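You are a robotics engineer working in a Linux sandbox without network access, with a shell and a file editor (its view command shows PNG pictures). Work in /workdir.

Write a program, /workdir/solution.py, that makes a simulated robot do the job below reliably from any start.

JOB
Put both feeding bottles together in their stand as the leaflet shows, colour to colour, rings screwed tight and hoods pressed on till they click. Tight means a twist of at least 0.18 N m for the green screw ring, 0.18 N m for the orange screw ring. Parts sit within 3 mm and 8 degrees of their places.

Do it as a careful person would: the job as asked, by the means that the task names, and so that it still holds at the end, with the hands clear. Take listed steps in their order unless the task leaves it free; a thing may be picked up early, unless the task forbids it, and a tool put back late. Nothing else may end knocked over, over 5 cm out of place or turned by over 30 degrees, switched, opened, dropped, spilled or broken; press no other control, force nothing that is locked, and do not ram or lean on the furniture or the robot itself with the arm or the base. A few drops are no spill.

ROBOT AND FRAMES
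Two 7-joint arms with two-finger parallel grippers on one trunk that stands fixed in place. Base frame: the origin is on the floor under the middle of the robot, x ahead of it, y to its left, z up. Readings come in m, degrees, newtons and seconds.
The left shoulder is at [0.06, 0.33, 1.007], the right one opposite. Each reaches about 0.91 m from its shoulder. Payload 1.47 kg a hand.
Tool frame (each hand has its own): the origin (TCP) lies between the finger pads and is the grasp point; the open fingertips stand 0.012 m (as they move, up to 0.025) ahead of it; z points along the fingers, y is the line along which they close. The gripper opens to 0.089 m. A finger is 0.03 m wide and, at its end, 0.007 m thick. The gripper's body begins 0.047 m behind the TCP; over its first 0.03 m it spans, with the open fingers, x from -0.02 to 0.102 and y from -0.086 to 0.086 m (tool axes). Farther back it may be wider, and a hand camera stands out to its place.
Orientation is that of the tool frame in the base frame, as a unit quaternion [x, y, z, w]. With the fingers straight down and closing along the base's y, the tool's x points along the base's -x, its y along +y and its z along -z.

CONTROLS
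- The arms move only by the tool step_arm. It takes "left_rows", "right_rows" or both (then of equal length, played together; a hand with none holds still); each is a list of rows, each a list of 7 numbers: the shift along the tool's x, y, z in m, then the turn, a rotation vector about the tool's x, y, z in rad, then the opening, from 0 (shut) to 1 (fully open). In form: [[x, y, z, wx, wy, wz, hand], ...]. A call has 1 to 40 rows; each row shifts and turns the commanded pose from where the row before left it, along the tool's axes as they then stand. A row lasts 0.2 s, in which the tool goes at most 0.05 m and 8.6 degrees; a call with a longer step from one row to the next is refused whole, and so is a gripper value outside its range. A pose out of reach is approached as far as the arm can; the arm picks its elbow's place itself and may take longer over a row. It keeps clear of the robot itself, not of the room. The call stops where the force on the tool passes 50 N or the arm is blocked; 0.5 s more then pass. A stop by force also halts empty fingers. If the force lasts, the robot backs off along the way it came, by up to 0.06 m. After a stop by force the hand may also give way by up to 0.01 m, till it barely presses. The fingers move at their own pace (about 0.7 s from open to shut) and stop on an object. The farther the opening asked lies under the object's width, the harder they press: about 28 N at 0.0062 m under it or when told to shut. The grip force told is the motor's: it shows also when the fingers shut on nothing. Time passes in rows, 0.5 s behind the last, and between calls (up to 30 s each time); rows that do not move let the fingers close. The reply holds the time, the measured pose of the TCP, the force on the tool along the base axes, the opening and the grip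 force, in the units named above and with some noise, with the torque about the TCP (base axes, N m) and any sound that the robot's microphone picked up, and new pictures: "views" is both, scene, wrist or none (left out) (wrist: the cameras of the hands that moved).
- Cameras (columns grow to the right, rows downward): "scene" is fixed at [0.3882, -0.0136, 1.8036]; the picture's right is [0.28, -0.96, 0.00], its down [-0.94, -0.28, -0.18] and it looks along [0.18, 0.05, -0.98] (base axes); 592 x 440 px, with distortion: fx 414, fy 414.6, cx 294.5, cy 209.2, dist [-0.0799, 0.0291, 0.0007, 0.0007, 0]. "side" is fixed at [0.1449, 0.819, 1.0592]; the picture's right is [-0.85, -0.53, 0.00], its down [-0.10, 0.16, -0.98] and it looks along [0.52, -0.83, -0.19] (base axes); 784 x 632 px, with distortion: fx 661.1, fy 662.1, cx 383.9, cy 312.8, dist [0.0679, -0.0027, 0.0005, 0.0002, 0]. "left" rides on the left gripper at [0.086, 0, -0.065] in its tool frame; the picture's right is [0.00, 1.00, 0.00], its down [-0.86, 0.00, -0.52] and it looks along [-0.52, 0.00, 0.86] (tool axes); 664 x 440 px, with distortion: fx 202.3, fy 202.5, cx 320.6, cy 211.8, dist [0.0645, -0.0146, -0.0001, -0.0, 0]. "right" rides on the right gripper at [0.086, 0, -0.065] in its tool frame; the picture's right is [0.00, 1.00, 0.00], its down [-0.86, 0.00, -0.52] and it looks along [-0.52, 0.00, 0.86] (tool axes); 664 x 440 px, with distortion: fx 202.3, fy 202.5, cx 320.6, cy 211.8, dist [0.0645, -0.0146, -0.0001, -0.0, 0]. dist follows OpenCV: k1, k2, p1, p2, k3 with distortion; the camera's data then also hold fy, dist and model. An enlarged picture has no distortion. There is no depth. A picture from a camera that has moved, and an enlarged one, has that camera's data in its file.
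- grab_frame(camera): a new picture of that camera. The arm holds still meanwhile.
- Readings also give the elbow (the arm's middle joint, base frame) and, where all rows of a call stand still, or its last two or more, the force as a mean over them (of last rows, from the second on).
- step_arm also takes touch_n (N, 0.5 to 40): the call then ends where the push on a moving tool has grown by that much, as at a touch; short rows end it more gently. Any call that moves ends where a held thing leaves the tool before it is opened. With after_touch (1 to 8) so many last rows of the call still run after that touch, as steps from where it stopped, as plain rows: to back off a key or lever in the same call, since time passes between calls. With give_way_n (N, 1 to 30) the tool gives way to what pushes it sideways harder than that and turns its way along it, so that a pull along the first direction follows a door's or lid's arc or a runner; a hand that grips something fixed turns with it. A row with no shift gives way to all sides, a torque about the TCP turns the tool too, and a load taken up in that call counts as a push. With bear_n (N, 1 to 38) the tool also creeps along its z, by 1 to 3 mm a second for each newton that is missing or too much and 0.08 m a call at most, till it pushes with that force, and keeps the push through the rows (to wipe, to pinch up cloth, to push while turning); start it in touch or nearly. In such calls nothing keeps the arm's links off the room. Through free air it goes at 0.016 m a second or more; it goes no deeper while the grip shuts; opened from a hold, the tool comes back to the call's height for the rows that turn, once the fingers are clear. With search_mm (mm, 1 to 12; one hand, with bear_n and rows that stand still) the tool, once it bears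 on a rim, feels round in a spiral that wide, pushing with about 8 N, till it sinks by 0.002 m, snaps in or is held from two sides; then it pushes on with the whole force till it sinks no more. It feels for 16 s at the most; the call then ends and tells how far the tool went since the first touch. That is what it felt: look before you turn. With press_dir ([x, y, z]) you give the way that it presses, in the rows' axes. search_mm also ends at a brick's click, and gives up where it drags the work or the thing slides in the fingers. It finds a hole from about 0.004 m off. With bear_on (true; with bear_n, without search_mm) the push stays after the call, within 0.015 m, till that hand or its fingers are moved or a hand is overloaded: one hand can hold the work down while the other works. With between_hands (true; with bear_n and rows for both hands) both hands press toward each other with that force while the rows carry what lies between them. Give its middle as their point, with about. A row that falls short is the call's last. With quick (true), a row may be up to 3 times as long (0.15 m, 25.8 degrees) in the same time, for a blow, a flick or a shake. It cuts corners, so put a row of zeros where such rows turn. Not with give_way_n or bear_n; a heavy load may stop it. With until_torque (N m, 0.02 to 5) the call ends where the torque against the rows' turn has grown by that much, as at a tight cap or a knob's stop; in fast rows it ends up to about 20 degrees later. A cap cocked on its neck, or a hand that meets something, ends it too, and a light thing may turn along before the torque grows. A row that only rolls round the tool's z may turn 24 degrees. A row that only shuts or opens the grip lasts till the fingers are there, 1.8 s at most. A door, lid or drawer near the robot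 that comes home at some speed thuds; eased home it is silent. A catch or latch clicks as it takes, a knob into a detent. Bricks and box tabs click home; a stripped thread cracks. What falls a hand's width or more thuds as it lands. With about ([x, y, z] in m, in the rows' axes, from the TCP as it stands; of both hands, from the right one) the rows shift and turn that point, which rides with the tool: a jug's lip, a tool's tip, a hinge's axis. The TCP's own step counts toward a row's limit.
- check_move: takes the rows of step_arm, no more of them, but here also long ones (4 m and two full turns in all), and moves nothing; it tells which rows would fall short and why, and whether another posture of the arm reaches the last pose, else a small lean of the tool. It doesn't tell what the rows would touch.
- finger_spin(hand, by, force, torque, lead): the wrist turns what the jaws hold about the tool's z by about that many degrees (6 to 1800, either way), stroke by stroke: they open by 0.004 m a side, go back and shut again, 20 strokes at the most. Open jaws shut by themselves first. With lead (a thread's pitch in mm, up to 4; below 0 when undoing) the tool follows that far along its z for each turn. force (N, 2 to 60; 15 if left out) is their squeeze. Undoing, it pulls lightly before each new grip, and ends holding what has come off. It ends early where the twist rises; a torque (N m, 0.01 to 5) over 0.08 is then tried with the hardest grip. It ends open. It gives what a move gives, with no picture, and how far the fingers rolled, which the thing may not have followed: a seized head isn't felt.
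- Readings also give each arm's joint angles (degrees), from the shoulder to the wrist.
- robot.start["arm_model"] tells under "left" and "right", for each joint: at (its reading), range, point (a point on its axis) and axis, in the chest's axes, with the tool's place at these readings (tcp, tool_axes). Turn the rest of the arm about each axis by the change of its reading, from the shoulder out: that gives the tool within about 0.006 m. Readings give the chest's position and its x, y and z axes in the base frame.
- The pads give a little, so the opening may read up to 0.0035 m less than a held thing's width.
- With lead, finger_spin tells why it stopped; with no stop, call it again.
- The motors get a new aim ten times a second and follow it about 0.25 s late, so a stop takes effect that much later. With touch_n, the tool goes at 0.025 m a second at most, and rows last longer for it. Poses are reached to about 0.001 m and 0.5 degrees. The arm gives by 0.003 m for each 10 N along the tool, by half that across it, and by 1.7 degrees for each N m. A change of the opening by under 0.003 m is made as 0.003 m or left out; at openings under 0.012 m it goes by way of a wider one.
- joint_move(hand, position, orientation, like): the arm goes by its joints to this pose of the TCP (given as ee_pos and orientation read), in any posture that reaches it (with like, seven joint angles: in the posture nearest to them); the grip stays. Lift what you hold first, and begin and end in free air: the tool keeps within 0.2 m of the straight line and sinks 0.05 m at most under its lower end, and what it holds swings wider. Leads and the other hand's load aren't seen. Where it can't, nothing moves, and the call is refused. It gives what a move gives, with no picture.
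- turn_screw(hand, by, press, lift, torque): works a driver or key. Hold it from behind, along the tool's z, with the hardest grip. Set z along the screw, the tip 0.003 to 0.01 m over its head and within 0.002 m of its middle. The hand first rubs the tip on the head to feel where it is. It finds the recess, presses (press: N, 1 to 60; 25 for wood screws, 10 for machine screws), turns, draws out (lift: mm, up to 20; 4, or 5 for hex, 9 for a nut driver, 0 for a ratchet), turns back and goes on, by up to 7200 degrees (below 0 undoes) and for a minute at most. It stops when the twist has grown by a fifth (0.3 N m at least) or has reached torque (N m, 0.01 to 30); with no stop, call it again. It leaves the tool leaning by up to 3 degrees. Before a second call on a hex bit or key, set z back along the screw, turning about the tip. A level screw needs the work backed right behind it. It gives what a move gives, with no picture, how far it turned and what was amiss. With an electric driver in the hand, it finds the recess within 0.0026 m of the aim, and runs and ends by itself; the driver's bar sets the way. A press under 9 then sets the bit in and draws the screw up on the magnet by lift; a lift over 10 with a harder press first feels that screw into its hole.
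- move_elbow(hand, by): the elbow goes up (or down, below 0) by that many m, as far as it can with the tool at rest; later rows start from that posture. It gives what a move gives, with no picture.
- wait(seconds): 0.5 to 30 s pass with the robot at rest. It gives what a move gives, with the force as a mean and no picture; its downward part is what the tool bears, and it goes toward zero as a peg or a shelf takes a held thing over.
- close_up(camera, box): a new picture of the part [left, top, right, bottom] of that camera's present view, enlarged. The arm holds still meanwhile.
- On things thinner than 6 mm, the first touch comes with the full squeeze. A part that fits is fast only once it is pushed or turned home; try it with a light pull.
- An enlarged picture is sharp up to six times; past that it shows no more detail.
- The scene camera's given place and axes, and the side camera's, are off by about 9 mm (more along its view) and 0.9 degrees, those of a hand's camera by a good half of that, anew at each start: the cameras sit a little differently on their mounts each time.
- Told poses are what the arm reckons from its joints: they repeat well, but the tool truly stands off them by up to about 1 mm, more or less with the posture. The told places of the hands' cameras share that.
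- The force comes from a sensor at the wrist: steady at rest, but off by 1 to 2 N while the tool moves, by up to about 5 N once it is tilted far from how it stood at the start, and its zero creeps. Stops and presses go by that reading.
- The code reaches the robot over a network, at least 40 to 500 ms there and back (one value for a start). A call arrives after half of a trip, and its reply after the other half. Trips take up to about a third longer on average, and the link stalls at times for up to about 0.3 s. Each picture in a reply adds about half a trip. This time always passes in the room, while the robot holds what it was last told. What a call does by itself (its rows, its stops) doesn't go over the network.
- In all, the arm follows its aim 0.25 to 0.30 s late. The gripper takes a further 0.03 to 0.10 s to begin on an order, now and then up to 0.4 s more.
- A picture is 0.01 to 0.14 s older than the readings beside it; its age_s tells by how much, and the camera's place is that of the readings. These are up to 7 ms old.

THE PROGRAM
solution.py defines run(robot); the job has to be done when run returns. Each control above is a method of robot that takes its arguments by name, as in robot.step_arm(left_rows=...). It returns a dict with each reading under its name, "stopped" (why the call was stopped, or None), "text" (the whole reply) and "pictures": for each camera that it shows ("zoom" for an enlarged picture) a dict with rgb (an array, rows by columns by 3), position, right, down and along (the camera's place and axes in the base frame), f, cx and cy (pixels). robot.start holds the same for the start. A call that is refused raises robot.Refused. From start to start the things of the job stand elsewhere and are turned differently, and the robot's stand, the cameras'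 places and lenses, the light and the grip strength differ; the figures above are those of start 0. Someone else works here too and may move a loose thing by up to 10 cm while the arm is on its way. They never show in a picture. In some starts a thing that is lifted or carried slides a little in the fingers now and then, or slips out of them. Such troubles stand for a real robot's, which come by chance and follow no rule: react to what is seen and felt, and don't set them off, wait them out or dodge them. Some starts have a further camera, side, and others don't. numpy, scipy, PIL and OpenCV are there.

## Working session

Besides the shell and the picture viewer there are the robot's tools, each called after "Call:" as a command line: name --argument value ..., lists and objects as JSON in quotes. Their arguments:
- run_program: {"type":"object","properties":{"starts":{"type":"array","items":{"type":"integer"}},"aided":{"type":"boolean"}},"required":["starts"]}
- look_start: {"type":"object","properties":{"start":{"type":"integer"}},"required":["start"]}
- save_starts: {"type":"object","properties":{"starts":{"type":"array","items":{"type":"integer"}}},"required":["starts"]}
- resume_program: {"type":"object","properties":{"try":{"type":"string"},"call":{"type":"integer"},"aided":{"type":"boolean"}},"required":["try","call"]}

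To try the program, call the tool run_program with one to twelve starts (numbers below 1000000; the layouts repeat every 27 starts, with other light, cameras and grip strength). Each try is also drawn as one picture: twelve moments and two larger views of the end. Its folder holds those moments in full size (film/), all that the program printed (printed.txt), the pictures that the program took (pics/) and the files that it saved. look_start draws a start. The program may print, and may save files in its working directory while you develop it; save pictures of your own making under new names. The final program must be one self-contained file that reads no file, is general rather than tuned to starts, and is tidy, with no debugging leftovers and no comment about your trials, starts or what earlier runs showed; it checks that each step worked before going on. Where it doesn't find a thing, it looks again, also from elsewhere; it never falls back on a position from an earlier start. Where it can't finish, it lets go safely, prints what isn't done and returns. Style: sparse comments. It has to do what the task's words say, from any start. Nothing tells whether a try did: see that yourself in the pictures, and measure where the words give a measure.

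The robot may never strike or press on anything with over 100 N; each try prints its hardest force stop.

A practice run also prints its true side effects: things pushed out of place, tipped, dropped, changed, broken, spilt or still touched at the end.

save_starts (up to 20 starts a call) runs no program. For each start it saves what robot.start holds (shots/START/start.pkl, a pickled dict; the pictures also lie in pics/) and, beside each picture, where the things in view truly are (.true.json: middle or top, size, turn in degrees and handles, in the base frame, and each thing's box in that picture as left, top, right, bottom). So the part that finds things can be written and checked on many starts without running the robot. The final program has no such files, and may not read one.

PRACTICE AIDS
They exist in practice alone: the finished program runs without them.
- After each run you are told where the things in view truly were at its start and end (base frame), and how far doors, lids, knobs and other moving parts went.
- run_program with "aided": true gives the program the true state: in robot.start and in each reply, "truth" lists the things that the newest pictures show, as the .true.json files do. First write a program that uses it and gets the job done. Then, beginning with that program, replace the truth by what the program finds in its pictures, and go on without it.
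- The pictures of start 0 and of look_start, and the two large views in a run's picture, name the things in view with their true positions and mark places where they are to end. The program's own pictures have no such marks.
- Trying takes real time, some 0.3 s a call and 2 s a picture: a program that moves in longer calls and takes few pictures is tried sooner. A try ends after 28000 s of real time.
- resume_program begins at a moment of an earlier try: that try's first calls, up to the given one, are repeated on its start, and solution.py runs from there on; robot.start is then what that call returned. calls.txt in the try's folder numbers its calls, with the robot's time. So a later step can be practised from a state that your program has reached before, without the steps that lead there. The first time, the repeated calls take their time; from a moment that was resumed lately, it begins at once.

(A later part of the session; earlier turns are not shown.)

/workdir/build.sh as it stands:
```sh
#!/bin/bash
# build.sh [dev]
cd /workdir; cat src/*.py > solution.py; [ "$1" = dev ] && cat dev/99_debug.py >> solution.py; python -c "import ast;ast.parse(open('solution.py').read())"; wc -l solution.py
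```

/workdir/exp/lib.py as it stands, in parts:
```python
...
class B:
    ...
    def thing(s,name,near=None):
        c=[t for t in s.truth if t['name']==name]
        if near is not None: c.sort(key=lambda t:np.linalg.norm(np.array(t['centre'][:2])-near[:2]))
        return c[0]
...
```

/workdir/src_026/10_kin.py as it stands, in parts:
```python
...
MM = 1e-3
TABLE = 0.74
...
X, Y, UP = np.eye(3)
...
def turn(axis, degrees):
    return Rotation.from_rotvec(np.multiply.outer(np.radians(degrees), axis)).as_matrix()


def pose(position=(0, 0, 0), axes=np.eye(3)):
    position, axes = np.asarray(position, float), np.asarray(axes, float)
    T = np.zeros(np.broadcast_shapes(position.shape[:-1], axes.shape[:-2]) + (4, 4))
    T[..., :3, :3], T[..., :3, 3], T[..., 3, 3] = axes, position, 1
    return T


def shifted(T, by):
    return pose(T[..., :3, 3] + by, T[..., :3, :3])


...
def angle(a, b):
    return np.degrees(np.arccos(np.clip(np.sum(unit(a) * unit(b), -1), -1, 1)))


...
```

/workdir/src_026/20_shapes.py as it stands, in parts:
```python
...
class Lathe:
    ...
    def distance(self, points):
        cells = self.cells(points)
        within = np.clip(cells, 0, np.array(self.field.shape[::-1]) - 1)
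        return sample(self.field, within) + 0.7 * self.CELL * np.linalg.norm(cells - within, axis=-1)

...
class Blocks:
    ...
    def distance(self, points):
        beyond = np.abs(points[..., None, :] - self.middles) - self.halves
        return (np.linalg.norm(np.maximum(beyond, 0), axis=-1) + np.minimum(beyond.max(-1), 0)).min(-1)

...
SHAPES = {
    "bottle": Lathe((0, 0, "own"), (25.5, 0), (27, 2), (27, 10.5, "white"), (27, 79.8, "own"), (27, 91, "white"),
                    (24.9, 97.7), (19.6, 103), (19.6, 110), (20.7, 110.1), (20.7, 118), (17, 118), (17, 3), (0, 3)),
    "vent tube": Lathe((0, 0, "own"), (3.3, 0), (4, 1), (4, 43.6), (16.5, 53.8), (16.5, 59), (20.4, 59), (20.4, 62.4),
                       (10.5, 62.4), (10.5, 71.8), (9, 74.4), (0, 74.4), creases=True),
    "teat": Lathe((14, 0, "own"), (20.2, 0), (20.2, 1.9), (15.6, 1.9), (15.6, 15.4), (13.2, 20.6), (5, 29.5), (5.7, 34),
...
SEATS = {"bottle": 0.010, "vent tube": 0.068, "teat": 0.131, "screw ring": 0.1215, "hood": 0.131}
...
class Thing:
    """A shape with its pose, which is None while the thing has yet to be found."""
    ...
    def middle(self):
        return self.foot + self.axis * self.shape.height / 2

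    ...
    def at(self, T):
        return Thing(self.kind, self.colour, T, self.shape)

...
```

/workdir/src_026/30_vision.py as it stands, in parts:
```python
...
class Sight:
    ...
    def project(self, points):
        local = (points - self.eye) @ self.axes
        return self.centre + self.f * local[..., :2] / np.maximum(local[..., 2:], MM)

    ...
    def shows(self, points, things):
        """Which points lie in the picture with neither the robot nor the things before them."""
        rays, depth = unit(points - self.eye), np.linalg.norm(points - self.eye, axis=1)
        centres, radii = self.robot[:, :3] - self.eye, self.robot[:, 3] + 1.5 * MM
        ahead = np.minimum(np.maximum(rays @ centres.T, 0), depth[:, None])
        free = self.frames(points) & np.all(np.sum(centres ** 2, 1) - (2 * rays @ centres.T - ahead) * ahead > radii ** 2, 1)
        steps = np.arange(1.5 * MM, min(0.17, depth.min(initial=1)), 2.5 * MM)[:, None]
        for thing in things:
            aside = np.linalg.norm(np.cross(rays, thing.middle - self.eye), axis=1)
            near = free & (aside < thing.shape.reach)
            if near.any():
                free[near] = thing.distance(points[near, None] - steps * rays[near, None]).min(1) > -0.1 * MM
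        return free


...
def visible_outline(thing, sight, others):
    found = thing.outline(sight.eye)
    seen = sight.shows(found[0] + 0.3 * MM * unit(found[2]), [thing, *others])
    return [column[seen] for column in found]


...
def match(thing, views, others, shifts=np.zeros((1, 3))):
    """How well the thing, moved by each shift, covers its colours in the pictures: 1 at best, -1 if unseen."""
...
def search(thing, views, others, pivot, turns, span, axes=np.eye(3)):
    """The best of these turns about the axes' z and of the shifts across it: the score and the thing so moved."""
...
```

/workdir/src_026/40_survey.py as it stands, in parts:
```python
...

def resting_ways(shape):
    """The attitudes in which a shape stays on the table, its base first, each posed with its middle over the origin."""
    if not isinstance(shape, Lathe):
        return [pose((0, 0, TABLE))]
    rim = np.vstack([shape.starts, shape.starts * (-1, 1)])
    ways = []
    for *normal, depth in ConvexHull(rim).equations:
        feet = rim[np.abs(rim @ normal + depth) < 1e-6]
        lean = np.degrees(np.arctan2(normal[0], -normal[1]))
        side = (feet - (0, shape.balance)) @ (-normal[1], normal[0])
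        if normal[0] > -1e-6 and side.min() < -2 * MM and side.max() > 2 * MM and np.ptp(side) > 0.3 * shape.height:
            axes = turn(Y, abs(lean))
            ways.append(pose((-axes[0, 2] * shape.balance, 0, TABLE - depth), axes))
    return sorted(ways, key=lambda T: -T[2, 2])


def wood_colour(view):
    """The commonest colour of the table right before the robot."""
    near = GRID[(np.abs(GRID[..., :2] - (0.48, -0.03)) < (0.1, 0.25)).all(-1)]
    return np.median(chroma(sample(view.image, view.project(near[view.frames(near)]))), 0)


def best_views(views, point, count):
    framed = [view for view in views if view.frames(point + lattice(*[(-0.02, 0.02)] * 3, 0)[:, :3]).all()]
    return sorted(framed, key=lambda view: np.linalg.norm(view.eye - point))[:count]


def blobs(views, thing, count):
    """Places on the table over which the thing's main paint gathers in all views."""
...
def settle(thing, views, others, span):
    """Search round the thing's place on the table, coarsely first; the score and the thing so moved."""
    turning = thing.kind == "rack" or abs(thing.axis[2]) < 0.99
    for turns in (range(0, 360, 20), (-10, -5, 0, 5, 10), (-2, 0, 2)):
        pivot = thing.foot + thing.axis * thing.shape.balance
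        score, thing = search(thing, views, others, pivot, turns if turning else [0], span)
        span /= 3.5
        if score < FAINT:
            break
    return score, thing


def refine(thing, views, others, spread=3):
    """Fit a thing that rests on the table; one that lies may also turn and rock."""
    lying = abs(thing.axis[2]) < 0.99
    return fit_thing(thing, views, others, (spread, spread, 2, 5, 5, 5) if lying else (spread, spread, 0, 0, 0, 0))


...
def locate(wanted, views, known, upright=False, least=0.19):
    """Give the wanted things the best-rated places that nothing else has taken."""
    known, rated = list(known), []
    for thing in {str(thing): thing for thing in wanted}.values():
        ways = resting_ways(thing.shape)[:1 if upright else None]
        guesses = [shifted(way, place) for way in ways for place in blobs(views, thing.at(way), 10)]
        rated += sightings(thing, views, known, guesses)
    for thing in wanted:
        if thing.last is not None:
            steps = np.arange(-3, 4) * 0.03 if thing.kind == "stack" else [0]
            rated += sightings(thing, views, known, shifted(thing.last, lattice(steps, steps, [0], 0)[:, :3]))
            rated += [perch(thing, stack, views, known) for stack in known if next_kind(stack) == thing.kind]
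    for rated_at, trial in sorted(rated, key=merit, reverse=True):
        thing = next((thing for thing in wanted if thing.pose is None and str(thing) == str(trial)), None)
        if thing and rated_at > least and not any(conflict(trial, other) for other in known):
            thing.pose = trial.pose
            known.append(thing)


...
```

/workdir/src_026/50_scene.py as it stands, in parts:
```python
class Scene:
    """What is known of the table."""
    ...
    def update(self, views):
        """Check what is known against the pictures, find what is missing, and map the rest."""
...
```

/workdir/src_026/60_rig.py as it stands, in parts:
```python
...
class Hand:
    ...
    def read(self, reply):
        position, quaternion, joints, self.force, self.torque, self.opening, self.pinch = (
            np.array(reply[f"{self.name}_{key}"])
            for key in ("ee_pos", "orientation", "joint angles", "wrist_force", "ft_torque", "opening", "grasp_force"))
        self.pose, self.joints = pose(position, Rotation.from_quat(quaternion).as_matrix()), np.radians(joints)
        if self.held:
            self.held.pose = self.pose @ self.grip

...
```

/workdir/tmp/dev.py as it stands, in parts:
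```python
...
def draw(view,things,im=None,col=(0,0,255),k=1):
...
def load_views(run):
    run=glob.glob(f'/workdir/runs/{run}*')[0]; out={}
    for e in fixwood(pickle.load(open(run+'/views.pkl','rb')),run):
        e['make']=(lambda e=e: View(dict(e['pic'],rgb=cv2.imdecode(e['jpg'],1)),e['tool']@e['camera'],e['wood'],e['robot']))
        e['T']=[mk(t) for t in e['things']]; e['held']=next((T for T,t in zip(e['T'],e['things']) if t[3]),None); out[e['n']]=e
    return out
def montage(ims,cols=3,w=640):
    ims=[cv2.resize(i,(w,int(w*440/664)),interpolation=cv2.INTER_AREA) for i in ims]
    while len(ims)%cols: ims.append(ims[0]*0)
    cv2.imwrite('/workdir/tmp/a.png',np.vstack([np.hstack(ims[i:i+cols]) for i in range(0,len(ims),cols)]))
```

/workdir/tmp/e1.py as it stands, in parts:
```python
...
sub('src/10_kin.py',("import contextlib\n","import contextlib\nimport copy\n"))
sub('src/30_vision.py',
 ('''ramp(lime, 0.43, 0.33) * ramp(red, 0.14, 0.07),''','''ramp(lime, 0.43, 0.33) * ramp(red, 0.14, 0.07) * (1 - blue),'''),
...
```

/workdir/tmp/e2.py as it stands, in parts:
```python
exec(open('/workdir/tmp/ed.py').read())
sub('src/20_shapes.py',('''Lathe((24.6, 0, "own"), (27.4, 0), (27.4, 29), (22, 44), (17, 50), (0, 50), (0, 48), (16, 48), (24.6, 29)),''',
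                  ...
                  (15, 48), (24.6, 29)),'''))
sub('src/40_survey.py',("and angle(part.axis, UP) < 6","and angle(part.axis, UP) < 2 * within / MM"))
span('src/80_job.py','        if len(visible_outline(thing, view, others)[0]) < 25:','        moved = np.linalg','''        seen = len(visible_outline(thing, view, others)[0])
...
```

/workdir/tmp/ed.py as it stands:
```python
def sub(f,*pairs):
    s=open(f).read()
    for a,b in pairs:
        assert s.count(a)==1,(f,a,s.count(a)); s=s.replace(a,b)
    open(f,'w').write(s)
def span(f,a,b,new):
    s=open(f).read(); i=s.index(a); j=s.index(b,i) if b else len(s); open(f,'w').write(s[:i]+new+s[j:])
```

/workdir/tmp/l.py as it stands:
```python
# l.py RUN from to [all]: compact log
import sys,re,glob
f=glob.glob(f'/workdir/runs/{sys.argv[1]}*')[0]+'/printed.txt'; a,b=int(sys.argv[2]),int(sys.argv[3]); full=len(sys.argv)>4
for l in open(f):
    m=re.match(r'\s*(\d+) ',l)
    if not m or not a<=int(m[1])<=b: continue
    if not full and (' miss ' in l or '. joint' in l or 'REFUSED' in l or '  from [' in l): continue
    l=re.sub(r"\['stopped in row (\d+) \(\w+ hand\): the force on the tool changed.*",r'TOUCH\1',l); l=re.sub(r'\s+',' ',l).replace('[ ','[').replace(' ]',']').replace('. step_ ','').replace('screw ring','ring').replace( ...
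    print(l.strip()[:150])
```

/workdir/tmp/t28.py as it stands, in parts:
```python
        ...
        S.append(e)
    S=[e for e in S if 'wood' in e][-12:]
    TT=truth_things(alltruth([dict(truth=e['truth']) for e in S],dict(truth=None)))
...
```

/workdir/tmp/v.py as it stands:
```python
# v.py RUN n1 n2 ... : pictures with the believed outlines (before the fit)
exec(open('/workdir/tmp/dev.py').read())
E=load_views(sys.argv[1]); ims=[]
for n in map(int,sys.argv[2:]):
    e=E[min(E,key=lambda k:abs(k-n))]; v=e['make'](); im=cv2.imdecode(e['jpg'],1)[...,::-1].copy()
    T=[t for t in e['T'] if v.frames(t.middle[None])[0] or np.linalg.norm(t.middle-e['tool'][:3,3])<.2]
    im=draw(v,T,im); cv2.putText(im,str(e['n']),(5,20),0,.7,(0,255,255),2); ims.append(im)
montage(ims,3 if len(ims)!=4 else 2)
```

View /workdir/runs/026_start118/film.png

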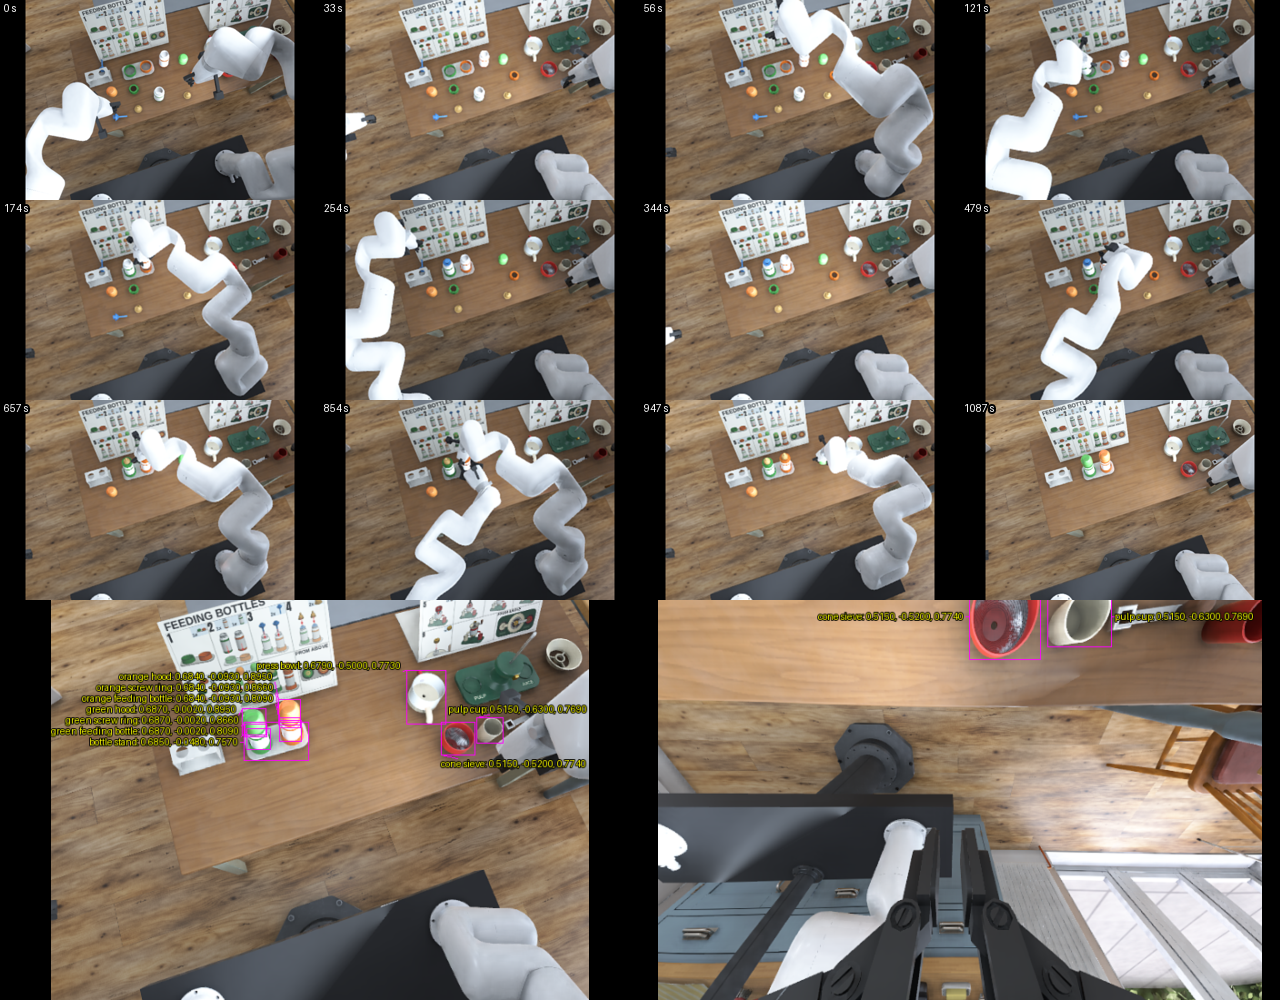

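```bash
cd /workdir && python tmp/v.py 026_start120 157 161 && cp tmp/a.png tmp/b.png && python tmp/v.py 026_start118 149 235 && python -c "
import cv2,numpy as np
a,b=cv2.imread('/workdir/tmp/a.png'),cv2.imread('/workdir/tmp/b.png'); cv2.imwrite('/workdir/tmp/a.png',np.vstack([b[:,:1280],a[:,:1280]]))"; python tmp/l.py 026_start120 157 162 all | cut -c1-130
```

```text
157 fit vent sup 0.82 n 83 mv [0.8 -0.7 0.1] 0.7 err [-0.5 0. 0.3] tilt 74.5/74
157 fit vent sup 0.78 n 79 mv [1.1 -0.8 -0.3] 0.4 err [-0.2 -0. -0.2] tilt 74.2/74
157 fit vent sup 0.38 n 75 mv [-1.9 0.7 1.5] 2.9 err [-10.2 -0.4 24.6] tilt 115.4/74
157 fit vent sup 0.80 n 80 mv [0.4 -0.2 -0.2] 0.2 err [-0.1 -0. -0.3] tilt 74.1/74
157 fit vent sup 0.84 n 80 mv [-0.5 0.3 0.3] 0.4 err [0.5 -0.1 -1.3] tilt 73.5/74
157 fit vent sup 0.60 n 83 mv [-0.7 0.4 -0.2] 0.8 err [-0.4 -0.9 2.6] tilt 78.9/74
157 fit vent sup 0.52 n 85 mv [0.2 -0.2 0.2] 0.2 err [-4.1 0.6 7.5] tilt 79.5/74
157 fit vent sup 0.66 n 77 mv [0.2 0.1 -0.4] 0.3 err [-5. 2.8 2.8] tilt 71.3/74
157 fit vent sup 0.53 n 80 mv [-0.1 0.3 -0.3] 0.8 err [-7.4 -0.7 19.8] tilt 99.3/74
157 fit vent sup 0.76 n 83 mv [-0.3 0.3 0.3] 0.7 err [3.6 -0.8 -6.2] tilt 73.2/74
157 fit vent sup 0.51 n 82 mv [-0. -0.3 0.3] 0.1 err [-5.9 1.2 9.1] tilt 79.6/74
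157 > seat right orange stack
158 . joint r [455.6 158.4 837.1] F [-0.2 1.5 -0.7] Tz -0.05 op 20.7 26.5 dq 1
159 . joint r [445.1 107.7 1019.9] F [-1.7 2.1 0.4] Tz 0.06 op 20.7 26.6 dq 4
161 fit vent sup 0.89 n 79 mv [-0.2 0.2 0.3] 0.3 err [0.7 -0.3 -0.1] tilt 0.3/1
161 fit vent sup 0.84 n 79 mv [-0.3 0.4 0.6] 0.5 err [0.6 -0.1 0.1] tilt 0.4/1
161 fit orange stack sup 0.21 n 110 mv [1. -1.2 0.] 0.0 err [0.2 -2.1 0.] tilt 0.0/0
161 fit orange stack sup 0.10 n 88 mv [0.1 0. 0.] 0.0 err [-5.7 -0.8 0.] tilt 0.0/0
161 !! TROUBLE the orange stack is not where it was
161 > recover
162 r 1 [445.4 107.8 1022.8] F [-1.9 2.1 0.1] Tz 0.08 op 20.7 26.6
162 > survey
```

View /workdir/tmp/a.png

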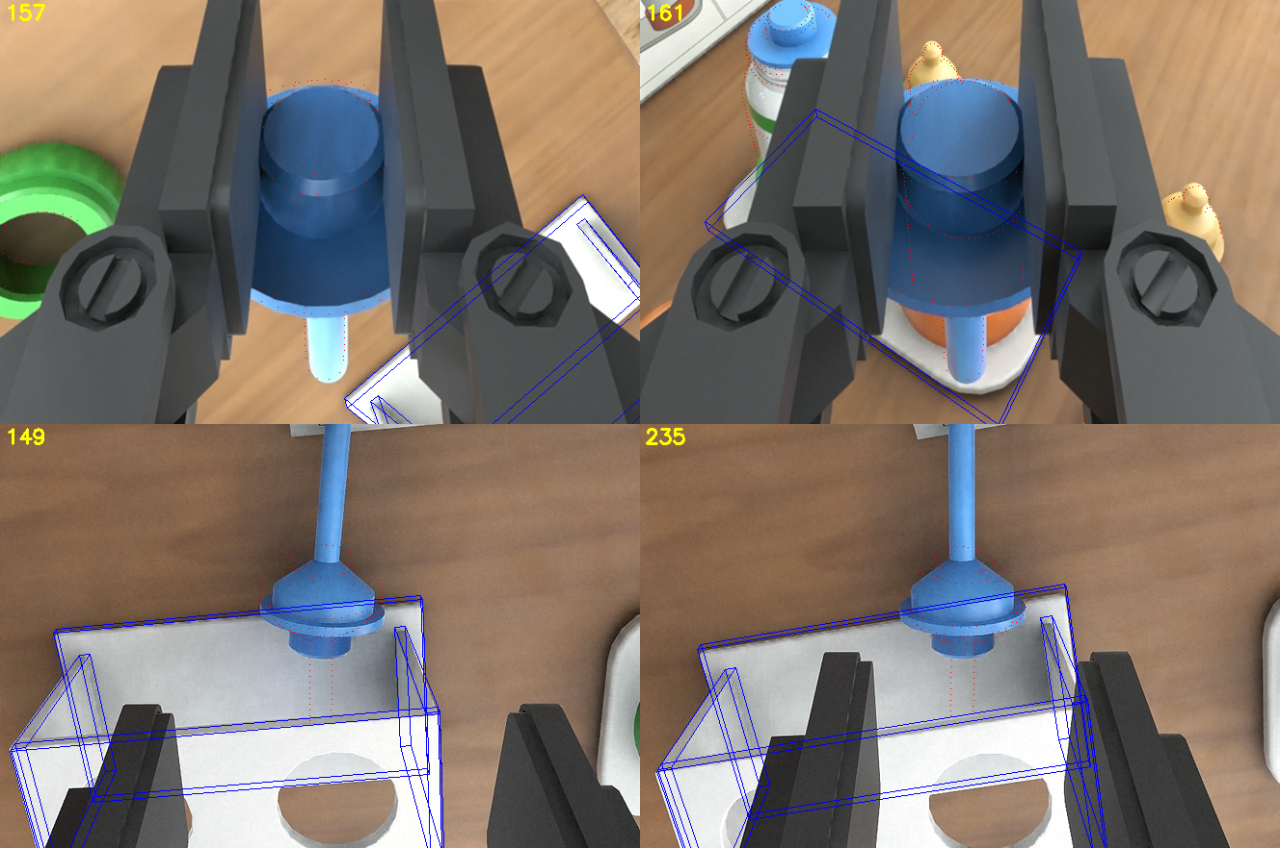

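```bash
cd /workdir && cat > tmp/e3.py <<'EOF'
exec(open('/workdir/tmp/ed.py').read())
span('src/30_vision.py','        steps = np.arange(1.5 * MM, min(0.17','        return free','''        for thing in things:
            toward, reach = thing.middle - self.eye, thing.shape.reach
            near = free & (np.linalg.norm(np.cross(rays, toward), axis=1) < reach)
            if near.any():
                steps = np.clip(rays[near, None] @ toward + np.arange(-reach, reach, 2 * MM), 0, depth[near, None] - 1.5 * MM)
                free[near] = thing.distance(self.eye + steps[..., None] * rays[near, None]).min(1) > -0.1 * MM
''')
span('src/40_survey.py','def resting_ways(shape):','def wood_colour','''def leaning(shape, degrees):
    """The shape on the table with its axis tilted this far and its weight over the origin."""
    axes = turn(Y, degrees)
    return pose((-axes[0, 2] * shape.balance, 0, TABLE - (shape.cloud @ axes[2]).min()), axes)


def resting_ways(shape):
    """The attitudes in which a shape stays on the table, its base first."""
    if not isinstance(shape, Lathe):
        return [pose((0, 0, TABLE))]
    rim = np.vstack([shape.starts, shape.starts * (-1, 1)])
    leans = []
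    for *normal, depth in ConvexHull(rim).equations:
        feet = rim[np.abs(rim @ normal + depth) < 1e-6]
        side = (feet - (0, shape.balance)) @ (-normal[1], normal[0])
        if normal[0] > -1e-6 and side.min() < -2 * MM and side.max() > 2 * MM and np.ptp(side) > 0.3 * shape.height:
            leans.append(abs(np.degrees(np.arctan2(normal[0], -normal[1]))))
    return [leaning(shape, lean) for lean in sorted(leans)]


''')
sub('src/40_survey.py',('''        ways = resting_ways(thing.shape)[:1 if upright else None]
''','''        # A vent tube rocks on its flange, and may be propped up by a neighbour.
        propped = [leaning(thing.shape, lean) for lean in (88, 102) if thing.kind == "vent tube"]
        ways = (resting_ways(thing.shape) + propped)[:1 if upright else None]
'''))
EOF
cat > tmp/t43.py <<'EOF'
exec(open('/workdir/tmp/dev.py').read())
for k in SEATS: print(k,[(round(angle(w[:3,2],UP)),round((w[2,3]-TABLE)/MM,1)) for w in resting_ways(SHAPES[k])])
EOF
python tmp/t43.py; python tmp/e3.py; python tmp/t43.py; cat > tmp/t44.py <<'EOF'
exec(open('/workdir/tmp/dev.py').read())
for run,n in (('026_start120',161),('025_start107',165),('025_start107',207),('025_start107',131)):
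    e=load_views(run)[n]; v=e['make'](); t=min((t for t in e['T'] if t.kind=='stack'),key=lambda t:np.linalg.norm(t.middle-e['tool'][:3,3])); o=[x for x in e['T'] if x is not t]
    print(run,n,len(visible_outline(t,v,o)[0]),refine(t,[v],o)[1])
E=load_views('026_start118'); S=[e for e in E.values() if not e['T'] and np.any(e['wood'])][-12:]; V=[e['make']() for e in S]; t0=time.time(); sc=Scene(); sc.update(V)
print(time.time()-t0,[(t.middle*1000,angle(t.axis,UP)) for t in sc.loose if t.kind=='vent tube'])
EOF
python tmp/t44.py
```

```text
bottle [(0, np.float64(0.0)), (90, np.float64(27.0)), (180, np.float64(118.0))]
vent tube [(74, np.float64(3.6))]
teat [(0, np.float64(0.0)), (113, np.float64(20.4))]
screw ring [(0, np.float64(0.0)), (90, np.float64(27.4)), (180, np.float64(21.0))]
hood [(0, np.float64(0.0)), (90, np.float64(27.5)), (112, np.float64(36.7)), (180, np.float64(50.0))]
bottle [(0, np.float64(0.0)), (90, np.float64(27.0)), (180, np.float64(118.0))]
vent tube [(74, np.float64(3.6))]
teat [(0, np.float64(0.0)), (113, np.float64(20.4))]
screw ring [(0, np.float64(0.0)), (90, np.float64(27.4)), (180, np.float64(21.0))]
hood [(0, np.float64(0.0)), (90, np.float64(27.5)), (112, np.float64(36.7)), (180, np.float64(50.0))]
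026_start120 161 7 0.08333333333333333
025_start107 165 86 0.723404255319149
025_start107 207 107 0.7090909090909091
025_start107 131 46 0.9787234042553191
19.58363652229309 [(array([457.91, 120.33, 755.21]), np.float64(74.93952356463043)), (array([727.27, 147.11, 753.93]), np.float64(79.71238425765092))]
```

```bash
cd /workdir && cat > tmp/t45.py <<'EOF'
exec(open('/workdir/tmp/dev.py').read())
E=load_views('026_start118'); S=[e for e in E.values() if not e['T'] and np.any(e['wood'])][-12:]; V=[e['make']() for e in S]
known=[t for t in E[149]['T'] if t.kind not in('vent tube','plate')]; tr=E[240]; true=min((t for t in tr['T'] if t.kind=='vent tube'),key=lambda t:abs(t.middle[0]-.768)); print(true.middle,true.axis)
near=best_views(V,true.middle,4); f,s=refine(true,near,known); print('true',match(f,near,known),s,f.middle*1000)
vt=Thing('vent tube','blue')
for lean in (74,88,102):
    way=leaning(vt.shape,lean)
    for p in blobs(V,vt.at(way),10):
        if p[0]>.7 and abs(p[1]-.14)<.05:
            t=vt.at(shifted(way,p)); sc,t2=settle(t,near,known,.018); f,s=refine(t2,near,known); print(lean,p,sc,s,f.middle*1000,f.axis)
            print([ (d,round(search(t,near,known,t.foot+t.axis*t.shape.balance,[d],.018)[0],2)) for d in range(0,360,20)])
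ims=[]
for v in near:
    u=v.project(true.middle).astype(int); ims.append(draw(v,[true])[max(0,u[1]-66):u[1]+66,max(0,u[0]-100):u[0]+100])
montage(ims,4,320)
EOF
python tmp/t45.py
```

```text
[0.77 0.14 0.76] [-0.99  0.16  0.02]
true [0.87] 0.8138222849083215 [769.85 138.89 760.94]
74 [0.76 0.15 0.  ] 0.7052166643694099 0.5008547008547009 [728.48 152.03 754.56] [ 0.92 -0.32  0.22]
[(0, np.float64(0.62)), (20, np.float64(0.62)), (40, np.float64(0.56)), (60, np.float64(0.51)), (80, np.float64(0.54)), (100, np.float64(0.5)), (120, np.float64(0.49)), (140, np.float64(0.48)), (160, np.float64(0.53)), (180, np.float64(0.53)), (200, np.float64(0.48)), (220, np.float64(0.51)), (240, np.float64(0.51)), (260, np.float64(0.55)), (280, np.float64(0.51)), (300, np.float64(0.51)), (320, np.float64(0.59)), (340, np.float64(0.65))]
74 [0.8  0.14 0.  ] 0.2512474784758806 0.2892670157068063 [771.12 139.37 753.3 ] [0.96 0.02 0.29]
[(0, np.float64(0.25)), (20, np.float64(0.16)), (40, np.float64(0.16)), (60, np.float64(0.18)), (80, np.float64(0.2)), (100, np.float64(0.18)), (120, np.float64(0.17)), (140, np.float64(0.17)), (160, np.float64(0.19)), (180, np.float64(0.19)), (200, np.float64(0.17)), (220, np.float64(0.17)), (240, np.float64(0.19)), (260, np.float64(0.21)), (280, np.float64(0.18)), (300, np.float64(0.17)), (320, np.float64(0.13)), (340, np.float64(0.24))]
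88 [0.76 0.15 0.  ] 0.7267079085591228 0.5652173913043478 [727.82 147.88 760.24] [ 0.99 -0.13 -0.09]
[(0, np.float64(0.64)), (20, np.float64(0.62)), (40, np.float64(0.55)), (60, np.float64(0.5)), (80, np.float64(0.53)), (100, np.float64(0.5)), (120, np.float64(0.47)), (140, np.float64(0.47)), (160, np.float64(0.61)), (180, np.float64(0.58)), (200, np.float64(0.47)), (220, np.float64(0.48)), (240, np.float64(0.5)), (260, np.float64(0.54)), (280, np.float64(0.49)), (300, np.float64(0.5)), (320, np.float64(0.6)), (340, np.float64(0.67))]
88 [0.8  0.14 0.  ] 0.29793271359195134 0.3609129814550642 [770.09 139.1  761.28] [ 0.93 -0.37 -0.03]
[(0, np.float64(0.26)), (20, np.float64(0.21)), (40, np.float64(0.16)), (60, np.float64(0.18)), (80, np.float64(0.21)), (100, np.float64(0.17)), (120, np.float64(0.18)), (140, np.float64(0.17)), (160, np.float64(0.22)), (180, np.float64(0.22)), (200, np.float64(0.17)), (220, np.float64(0.17)), (240, np.float64(0.18)), (260, np.float64(0.2)), (280, np.float64(0.17)), (300, np.float64(0.17)), (320, np.float64(0.2)), (340, np.float64(0.27))]
102 [0.76 0.15 0.  ] 0.7211866037150511 0.6564299424184261 [725.63 145.9  765.94] [ 0.96 -0.14 -0.23]
[(0, np.float64(0.61)), (20, np.float64(0.6)), (40, np.float64(0.54)), (60, np.float64(0.5)), (80, np.float64(0.52)), (100, np.float64(0.5)), (120, np.float64(0.47)), (140, np.float64(0.46)), (160, np.float64(0.63)), (180, np.float64(0.55)), (200, np.float64(0.46)), (220, np.float64(0.47)), (240, np.float64(0.49)), (260, np.float64(0.52)), (280, np.float64(0.5)), (300, np.float64(0.48)), (320, np.float64(0.57)), (340, np.float64(0.65))]
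102 [0.8  0.14 0.  ] 0.25489376412496334 0.365034965034965 [769.47 138.66 764.13] [ 0.94 -0.31 -0.17]
[(0, np.float64(0.2)), (20, np.float64(0.19)), (40, np.float64(0.17)), (60, np.float64(0.18)), (80, np.float64(0.2)), (100, np.float64(0.18)), (120, np.float64(0.17)), (140, np.float64(0.17)), (160, np.float64(0.21)), (180, np.float64(0.21)), (200, np.float64(0.17)), (220, np.float64(0.17)), (240, np.float64(0.18)), (260, np.float64(0.2)), (280, np.float64(0.18)), (300, np.float64(0.17)), (320, np.float64(0.17)), (340, np.float64(0.23))]
```

```bash
cd /workdir && cat > tmp/e4.py <<'EOF'
exec(open('/workdir/tmp/ed.py').read())
sub('src/40_survey.py',("for turns in (range(0, 360, 20), (-10, -5, 0, 5, 10), (-2, 0, 2)):","for turns in (range(-84, 85, 12), (-8, -4, 0, 4, 8), (-2, 0, 2)):"),
('''        guesses = [shifted(way, place) for way in ways for place in blobs(views, thing.at(way), 10)]
''','''        ways += [pose(axes=turn(UP, 180)) @ way for way in ways if abs(way[2, 2]) < 0.99]
        guesses = [shifted(way, place) for way in ways for place in blobs(views, thing.at(way), 10)]
'''))
EOF
python tmp/e4.py; python tmp/t44.py | tail -1; (python tmp/t28.py 026_start{110,113,114,115} 025_start{97,109} > tmp/o1.txt & python tmp/t28.py 026_start{116,118,119,120} 025_start{111,105} > tmp/o2.txt; wait; cat tmp/o1.txt tmp/o2.txt | cut -c1-200); ./build.sh dev
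```

```text
22.05769658088684 [(array([457.91, 120.33, 755.21]), np.float64(74.93952356463048)), (array([769.39, 139.41, 754.47]), np.float64(73.69877192999485))]
10 12 miss ['orange bottle'] bad [] low ['orange bottle 0.02'] false []
13 12 miss [] bad [] low ['green hood 0.34'] false ['blue vent tube 0.19']
14 12 miss [] bad [] low [] false ['green hood 0.18']
15 12 miss [] bad [] low ['green bottle 0.35', 'green screw ring 0.34'] false []
97 12 miss [] bad [] low ['tan teat 0.34', 'orange screw ring 0.34'] false []
09 12 miss [] bad [] low [] false []
16 12 miss [] bad [] low ['orange screw ring 0.22', 'orange stack 0.28'] false []
18 12 miss [] bad [] low ['blue vent tube 0.29', 'orange screw ring 0.34'] false ['blue vent tube 0.22']
19 12 miss ['green bottle'] bad [] low ['orange screw ring 0.34', 'green hood 0.34', 'orange hood 0.31'] false []
20 12 miss [] bad [] low [] false []
11 12 miss [] bad [] low [] false ['orange screw ring 0.21']
05 12 miss [] bad [] low ['orange bottle 0.25', 'blue vent tube 0.30', 'tan teat 0.26', 'orange screw ring 0.32'] false []
1868 solution.py
```

```bash
cd /workdir && sed -i "s/if 'wood' in e\]/if np.any(e['wood'])]/" tmp/t28.py && sed -i 's/way=leaning(vt.shape,lean)/way=pose(axes=turn(UP,180))@leaning(vt.shape,lean)/; /for d in range(0,360,20)/d' tmp/t45.py && python tmp/t45.py; (python tmp/t28.py 026_start{110,113,116} > tmp/o1.txt & python tmp/t28.py 026_start{118,119} 025_start105 > tmp/o2.txt; wait; cat tmp/o1.txt tmp/o2.txt | cut -c1-200)
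```

```text
[0.77 0.14 0.76] [-0.99  0.16  0.02]
true [0.87] 0.8138222849083215 [769.85 138.89 760.94]
74 [0.76 0.15 0.  ] 0.65594019657231 0.6059782608695652 [769.27 139.43 754.38] [-0.95  0.14  0.29]
74 [0.8  0.14 0.  ] 0.21477032948955027 0.22540983606557377 [791.42 159.89 751.97] [-0.16 -0.95  0.25]
88 [0.76 0.15 0.  ] 0.8582704679391732 0.8402203856749312 [769.98 138.97 762.05] [-0.98  0.18 -0.  ]
88 [0.8  0.14 0.  ] 0.3059191449143458 0.2907431551499348 [788.08 136.12 761.43] [-0.99  0.16  0.02]
102 [0.76 0.15 0.  ] 0.7399410101810141 0.8298465829846583 [770.09 138.8  762.74] [-0.98  0.18 -0.01]
102 [0.8  0.14 0.  ] 0.22578666891610966 0.16129032258064516 [804.15 132.47 764.65] [-0.97  0.15 -0.21]
10 12 miss [] bad [] low [] false []
13 12 miss [] bad [] low [] false ['blue vent tube 0.19']
16 12 miss [] bad [] low ['orange screw ring 0.31'] false ['blue vent tube 0.17']
18 12 miss [] bad [] low ['blue vent tube 0.29'] false ['blue vent tube 0.22']
19 12 miss [] bad [] low ['green hood 0.34'] false []
05 12 miss [] bad [] low ['orange bottle 0.35', 'blue vent tube 0.30'] false []
```

```bash
cd /workdir && python - <<'EOF'
exec(open('/workdir/tmp/ed.py').read())
sub('src/40_survey.py',("ways = (resting_ways(thing.shape) + propped)[:1 if upright else None]","ways = resting_ways(thing.shape)[:1 if upright else None] + propped"))
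EOF
python tmp/t44.py | tail -1; ./build.sh dev
```

```text
30.744224071502686 [(array([769.98, 138.97, 762.05]), np.float64(90.21371724197775)), (array([457.91, 120.33, 755.21]), np.float64(74.93952356463048))]
1868 solution.py
```

Call:
run_program --starts '[117,121,122,123,124,125,126,127,128,129,130,131]' --aided true

```text
start 117: the program ran to its end; ended at 932 s after 550 calls; force stops 0; side effects: none; picture: runs/027_start117/film.png
truly, at the start (base frame, m): bottle stand middle [0.6, 0.007, 0.757], turned -86.0 degrees; green feeding bottle middle [0.64, -0.168, 0.799], turned -72.0 degrees; vent tube middle [0.431, 0.165, 0.754], turned -65.0 degrees; teat middle [0.427, -0.006, 0.761], turned -98.0 degrees; orange feeding bottle middle [0.696, -0.266, 0.799], turned 57.0 degrees; vent tube middle [0.717, 0.347, 0.753], turned 87.0 degrees; teat middle [0.694, 0.113, 0.761], turned 168.0 degrees; green screw ring middle [0.527, 0.197, 0.75], turned 65.0 degrees; green hood middle [0.472, -0.24, 0.765], turned -26.0 degrees; orange screw ring middle [0.436, -0.095, 0.75], turned 73.0 degrees; orange hood middle [0.468, 0.3, 0.765], turned -80.0 degrees; cone sieve middle [0.465, -0.42, 0.774], turned -90.0 degrees; drip rack middle [0.65, 0.28, 0.774], turned -90.0 degrees; press bowl middle [0.629, -0.4, 0.773], turned -12.0 degrees; pulp cup middle [0.465, -0.53, 0.769], turned -90.0 degrees
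truly, at the end (base frame, m): bottle stand middle [0.601, 0.008, 0.757], turned -86.0 degrees; green feeding bottle middle [0.599, 0.054, 0.809], turned -57.0 degrees; vent tube middle [0.598, 0.053, 0.845], turned -151.0 degrees; teat middle [0.599, 0.054, 0.892], turned -85.0 degrees; orange feeding bottle middle [0.605, -0.038, 0.809], turned 86.0 degrees; vent tube middle [0.605, -0.037, 0.845], turned 84.0 degrees; teat middle [0.605, -0.037, 0.892], turned 179.0 degrees; green screw ring middle [0.599, 0.054, 0.866], turned -122.0 degrees; green hood middle [0.599, 0.054, 0.895], turned -11.0 degrees; orange screw ring middle [0.605, -0.038, 0.866], turned -99.0 degrees; orange hood middle [0.605, -0.038, 0.895], turned -110.0 degrees; cone sieve middle [0.465, -0.42, 0.774], turned -90.0 degrees; pulp cup middle [0.465, -0.53, 0.769], turned -90.0 degrees; berry press crank middle [0.474, -0.652, 0.762], turned -84.0 degrees; press bowl middle [0.629, -0.4, 0.773], turned -12.0 degrees; berry press foot middle [0.62, -0.645, 0.854], turned -90.0 degrees
                                                                                                                                                                                                                                                                                                                                                                                                                                                                                                                                                                                                                                                                                                                                                                                                                                                                                                                                                                                                                                                                                                                                                                                                                                                                                                                                                                      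                                                                                                                                                                                                                                                                                                                                                                                                                                                                                                                                                                                                                                                                                                                                                                                                                                                                                                                                                                                                                                                                                                                                                                                         
END calls 550 real 1664 cpu 98 None

start 121: the program ran to its end; ended at 1038 s after 686 calls; force stops 0; side effects: none; picture: runs/027_start121/film.png
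truly, at the start (base frame, m): bottle stand middle [0.642, -0.047, 0.757], turned 144.0 degrees; green feeding bottle middle [0.71, -0.205, 0.799], turned 169.0 degrees; vent tube middle [0.78, 0.268, 0.754], turned -93.0 degrees; teat middle [0.487, -0.011, 0.761], turned -66.0 degrees; orange feeding bottle middle [0.591, -0.347, 0.799], turned 10.0 degrees; vent tube middle [0.671, 0.26, 0.754], turned -47.0 degrees; teat middle [0.478, -0.091, 0.761], turned -93.0 degrees; green screw ring middle [0.535, 0.225, 0.75], turned -40.0 degrees; green hood middle [0.72, -0.367, 0.765], turned 78.0 degrees; orange screw ring middle [0.549, -0.201, 0.75], turned 1.0 degrees; orange hood middle [0.474, 0.09, 0.765], turned -61.0 degrees; drip rack middle [0.712, 0.165, 0.774], turned -69.0 degrees; cone sieve middle [0.515, -0.52, 0.774], turned -90.0 degrees
truly, at the end (base frame, m): bottle stand middle [0.643, -0.045, 0.757], turned 144.0 degrees; green feeding bottle middle [0.68, -0.071, 0.809], turned -178.0 degrees; vent tube middle [0.606, -0.017, 0.845], turned -164.0 degrees; teat middle [0.681, -0.071, 0.892], turned -67.0 degrees; orange feeding bottle middle [0.607, -0.017, 0.809], turned 39.0 degrees; vent tube middle [0.681, -0.071, 0.845], turned -124.0 degrees; teat middle [0.606, -0.017, 0.892], turned -51.0 degrees; green screw ring middle [0.68, -0.071, 0.866], turned 129.0 degrees; green hood middle [0.68, -0.071, 0.895], turned 153.0 degrees; orange screw ring middle [0.607, -0.017, 0.866], turned -156.0 degrees; orange hood middle [0.607, -0.017, 0.895], turned -75.0 degrees; cone sieve middle [0.515, -0.52, 0.774], turned -90.0 degrees; pulp cup middle [0.515, -0.63, 0.769], turned -90.0 degrees; press bowl middle [0.679, -0.5, 0.773], turned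 -12.0 degrees
                                                                                                                                                                                                                                                                                                                                                                                                                                                                                                                                                                                                                                                                                                                                                                                                                                                                                                                                                                                                                                                                                                                                                                                                                                                                                                                                                                                                                                                                                                                                                                                                                                                                                                                                                                                                                                                                                                                                                                                                                                                                                                                                                            
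END calls 686 real 1750 cpu 108 ['218:stopped in row 1 (left hand): the held thing left the tool; the comman', '219:stopped in row 4 (left hand): the held thing left the tool; the comman', '269:stopped in row 2 (left hand): the held thing left the tool; the comman', '281:stopped in row 2 (left hand): the held thing left the tool; the comman', '331:stopped in row 2 (right hand): the held thing left the tool; the comma']

start 122: the program did not end by itself; ended at 64 s after 59 calls; force stops 0; side effects: none; picture: runs/027_start122/film.png
truly, at the start (base frame, m): bottle stand middle [0.68, 0.03, 0.757], turned -117.0 degrees; green feeding bottle middle [0.543, 0.042, 0.799], turned 146.0 degrees; vent tube middle [0.551, 0.228, 0.754], turned 155.0 degrees; teat middle [0.713, -0.172, 0.761], turned 12.0 degrees; orange feeding bottle middle [0.547, -0.199, 0.799], turned 10.0 degrees; vent tube middle [0.684, 0.326, 0.754], turned 94.0 degrees; teat middle [0.737, -0.252, 0.761], turned 56.0 degrees; green screw ring middle [0.449, 0.035, 0.75], turned 148.0 degrees; green hood middle [0.525, -0.318, 0.765], turned -129.0 degrees; orange screw ring middle [0.536, -0.043, 0.75], turned 164.0 degrees; orange hood middle [0.502, 0.124, 0.765], turned -91.0 degrees; drip rack middle [0.633, 0.246, 0.774], turned -97.0 degrees; cone sieve middle [0.515, -0.47, 0.774], turned -90.0 degrees
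truly, at the end (base frame, m): bottle stand middle [0.68, 0.03, 0.757], turned -117.0 degrees; green feeding bottle middle [0.543, 0.042, 0.799], turned 146.0 degrees; vent tube middle [0.551, 0.228, 0.754], turned 155.0 degrees; teat middle [0.713, -0.172, 0.761], turned 12.0 degrees; orange feeding bottle middle [0.547, -0.199, 0.799], turned 10.0 degrees; vent tube middle [0.684, 0.326, 0.754], turned 94.0 degrees; teat middle [0.737, -0.252, 0.761], turned 56.0 degrees; green screw ring middle [0.449, 0.035, 0.75], turned 148.0 degrees; green hood middle [0.525, -0.318, 0.765], turned -129.0 degrees; orange screw ring middle [0.536, -0.043, 0.75], turned 164.0 degrees; orange hood middle [0.502, 0.124, 0.765], turned -91.0 degrees; cone sieve middle [0.515, -0.47, 0.774], turned -90.0 degrees; pulp cup middle [0.515, -0.58, 0.769], turned -90.0 degrees; press bowl middle [0.679, -0.45, 0.773], turned -12.0 degrees
140.  1080.1] F [ 0.1 -0.4 -0.2] Tz 0.05 op 88.5 0.2  
 10  . joint l  [ 459.5  109.9 1059.9] F [0.1 0.  0.3] Tz 0.00 op 88.5 0.0 dq 2 
 13  . joint l  [ 459.8  110.  1060. ] F [ 0.  -0.1  0.5] Tz 0.01 op 88.5 0.0 dq 2 
 16  . joint l  [ 630.2  110.8 1069.9] F [-0.3  0.  -0.4] Tz -0.01 op 88.5 0.1 dq 0 
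 19  . joint l  [ 679.9  109.6 1079.8] F [-0.1 -0.2 -0.3] Tz 0.00 op 88.5 0.1 dq 1 
 22  . joint l  [ 680.3  369.  1080. ] F [ 0.  -0.2  0.5] Tz 0.00 op 88.5 0.1 dq 1 
 25  . joint l  [ 630.4  370.3 1069.9] F [-0.1  0.  -0.2] Tz 0.00 op 88.5 0.0 dq 1 
 28  . joint l  [ 459.5  369.9 1059.9] F [-0.2 -0.2 -0.4] Tz 0.01 op 88.5 0.0 dq 2 
 31  . joint l  [ 360.   450.3 1080.3] F [-0.3  0.2 -0.8] Tz 0.00 op 88.5 0.0 dq 1 
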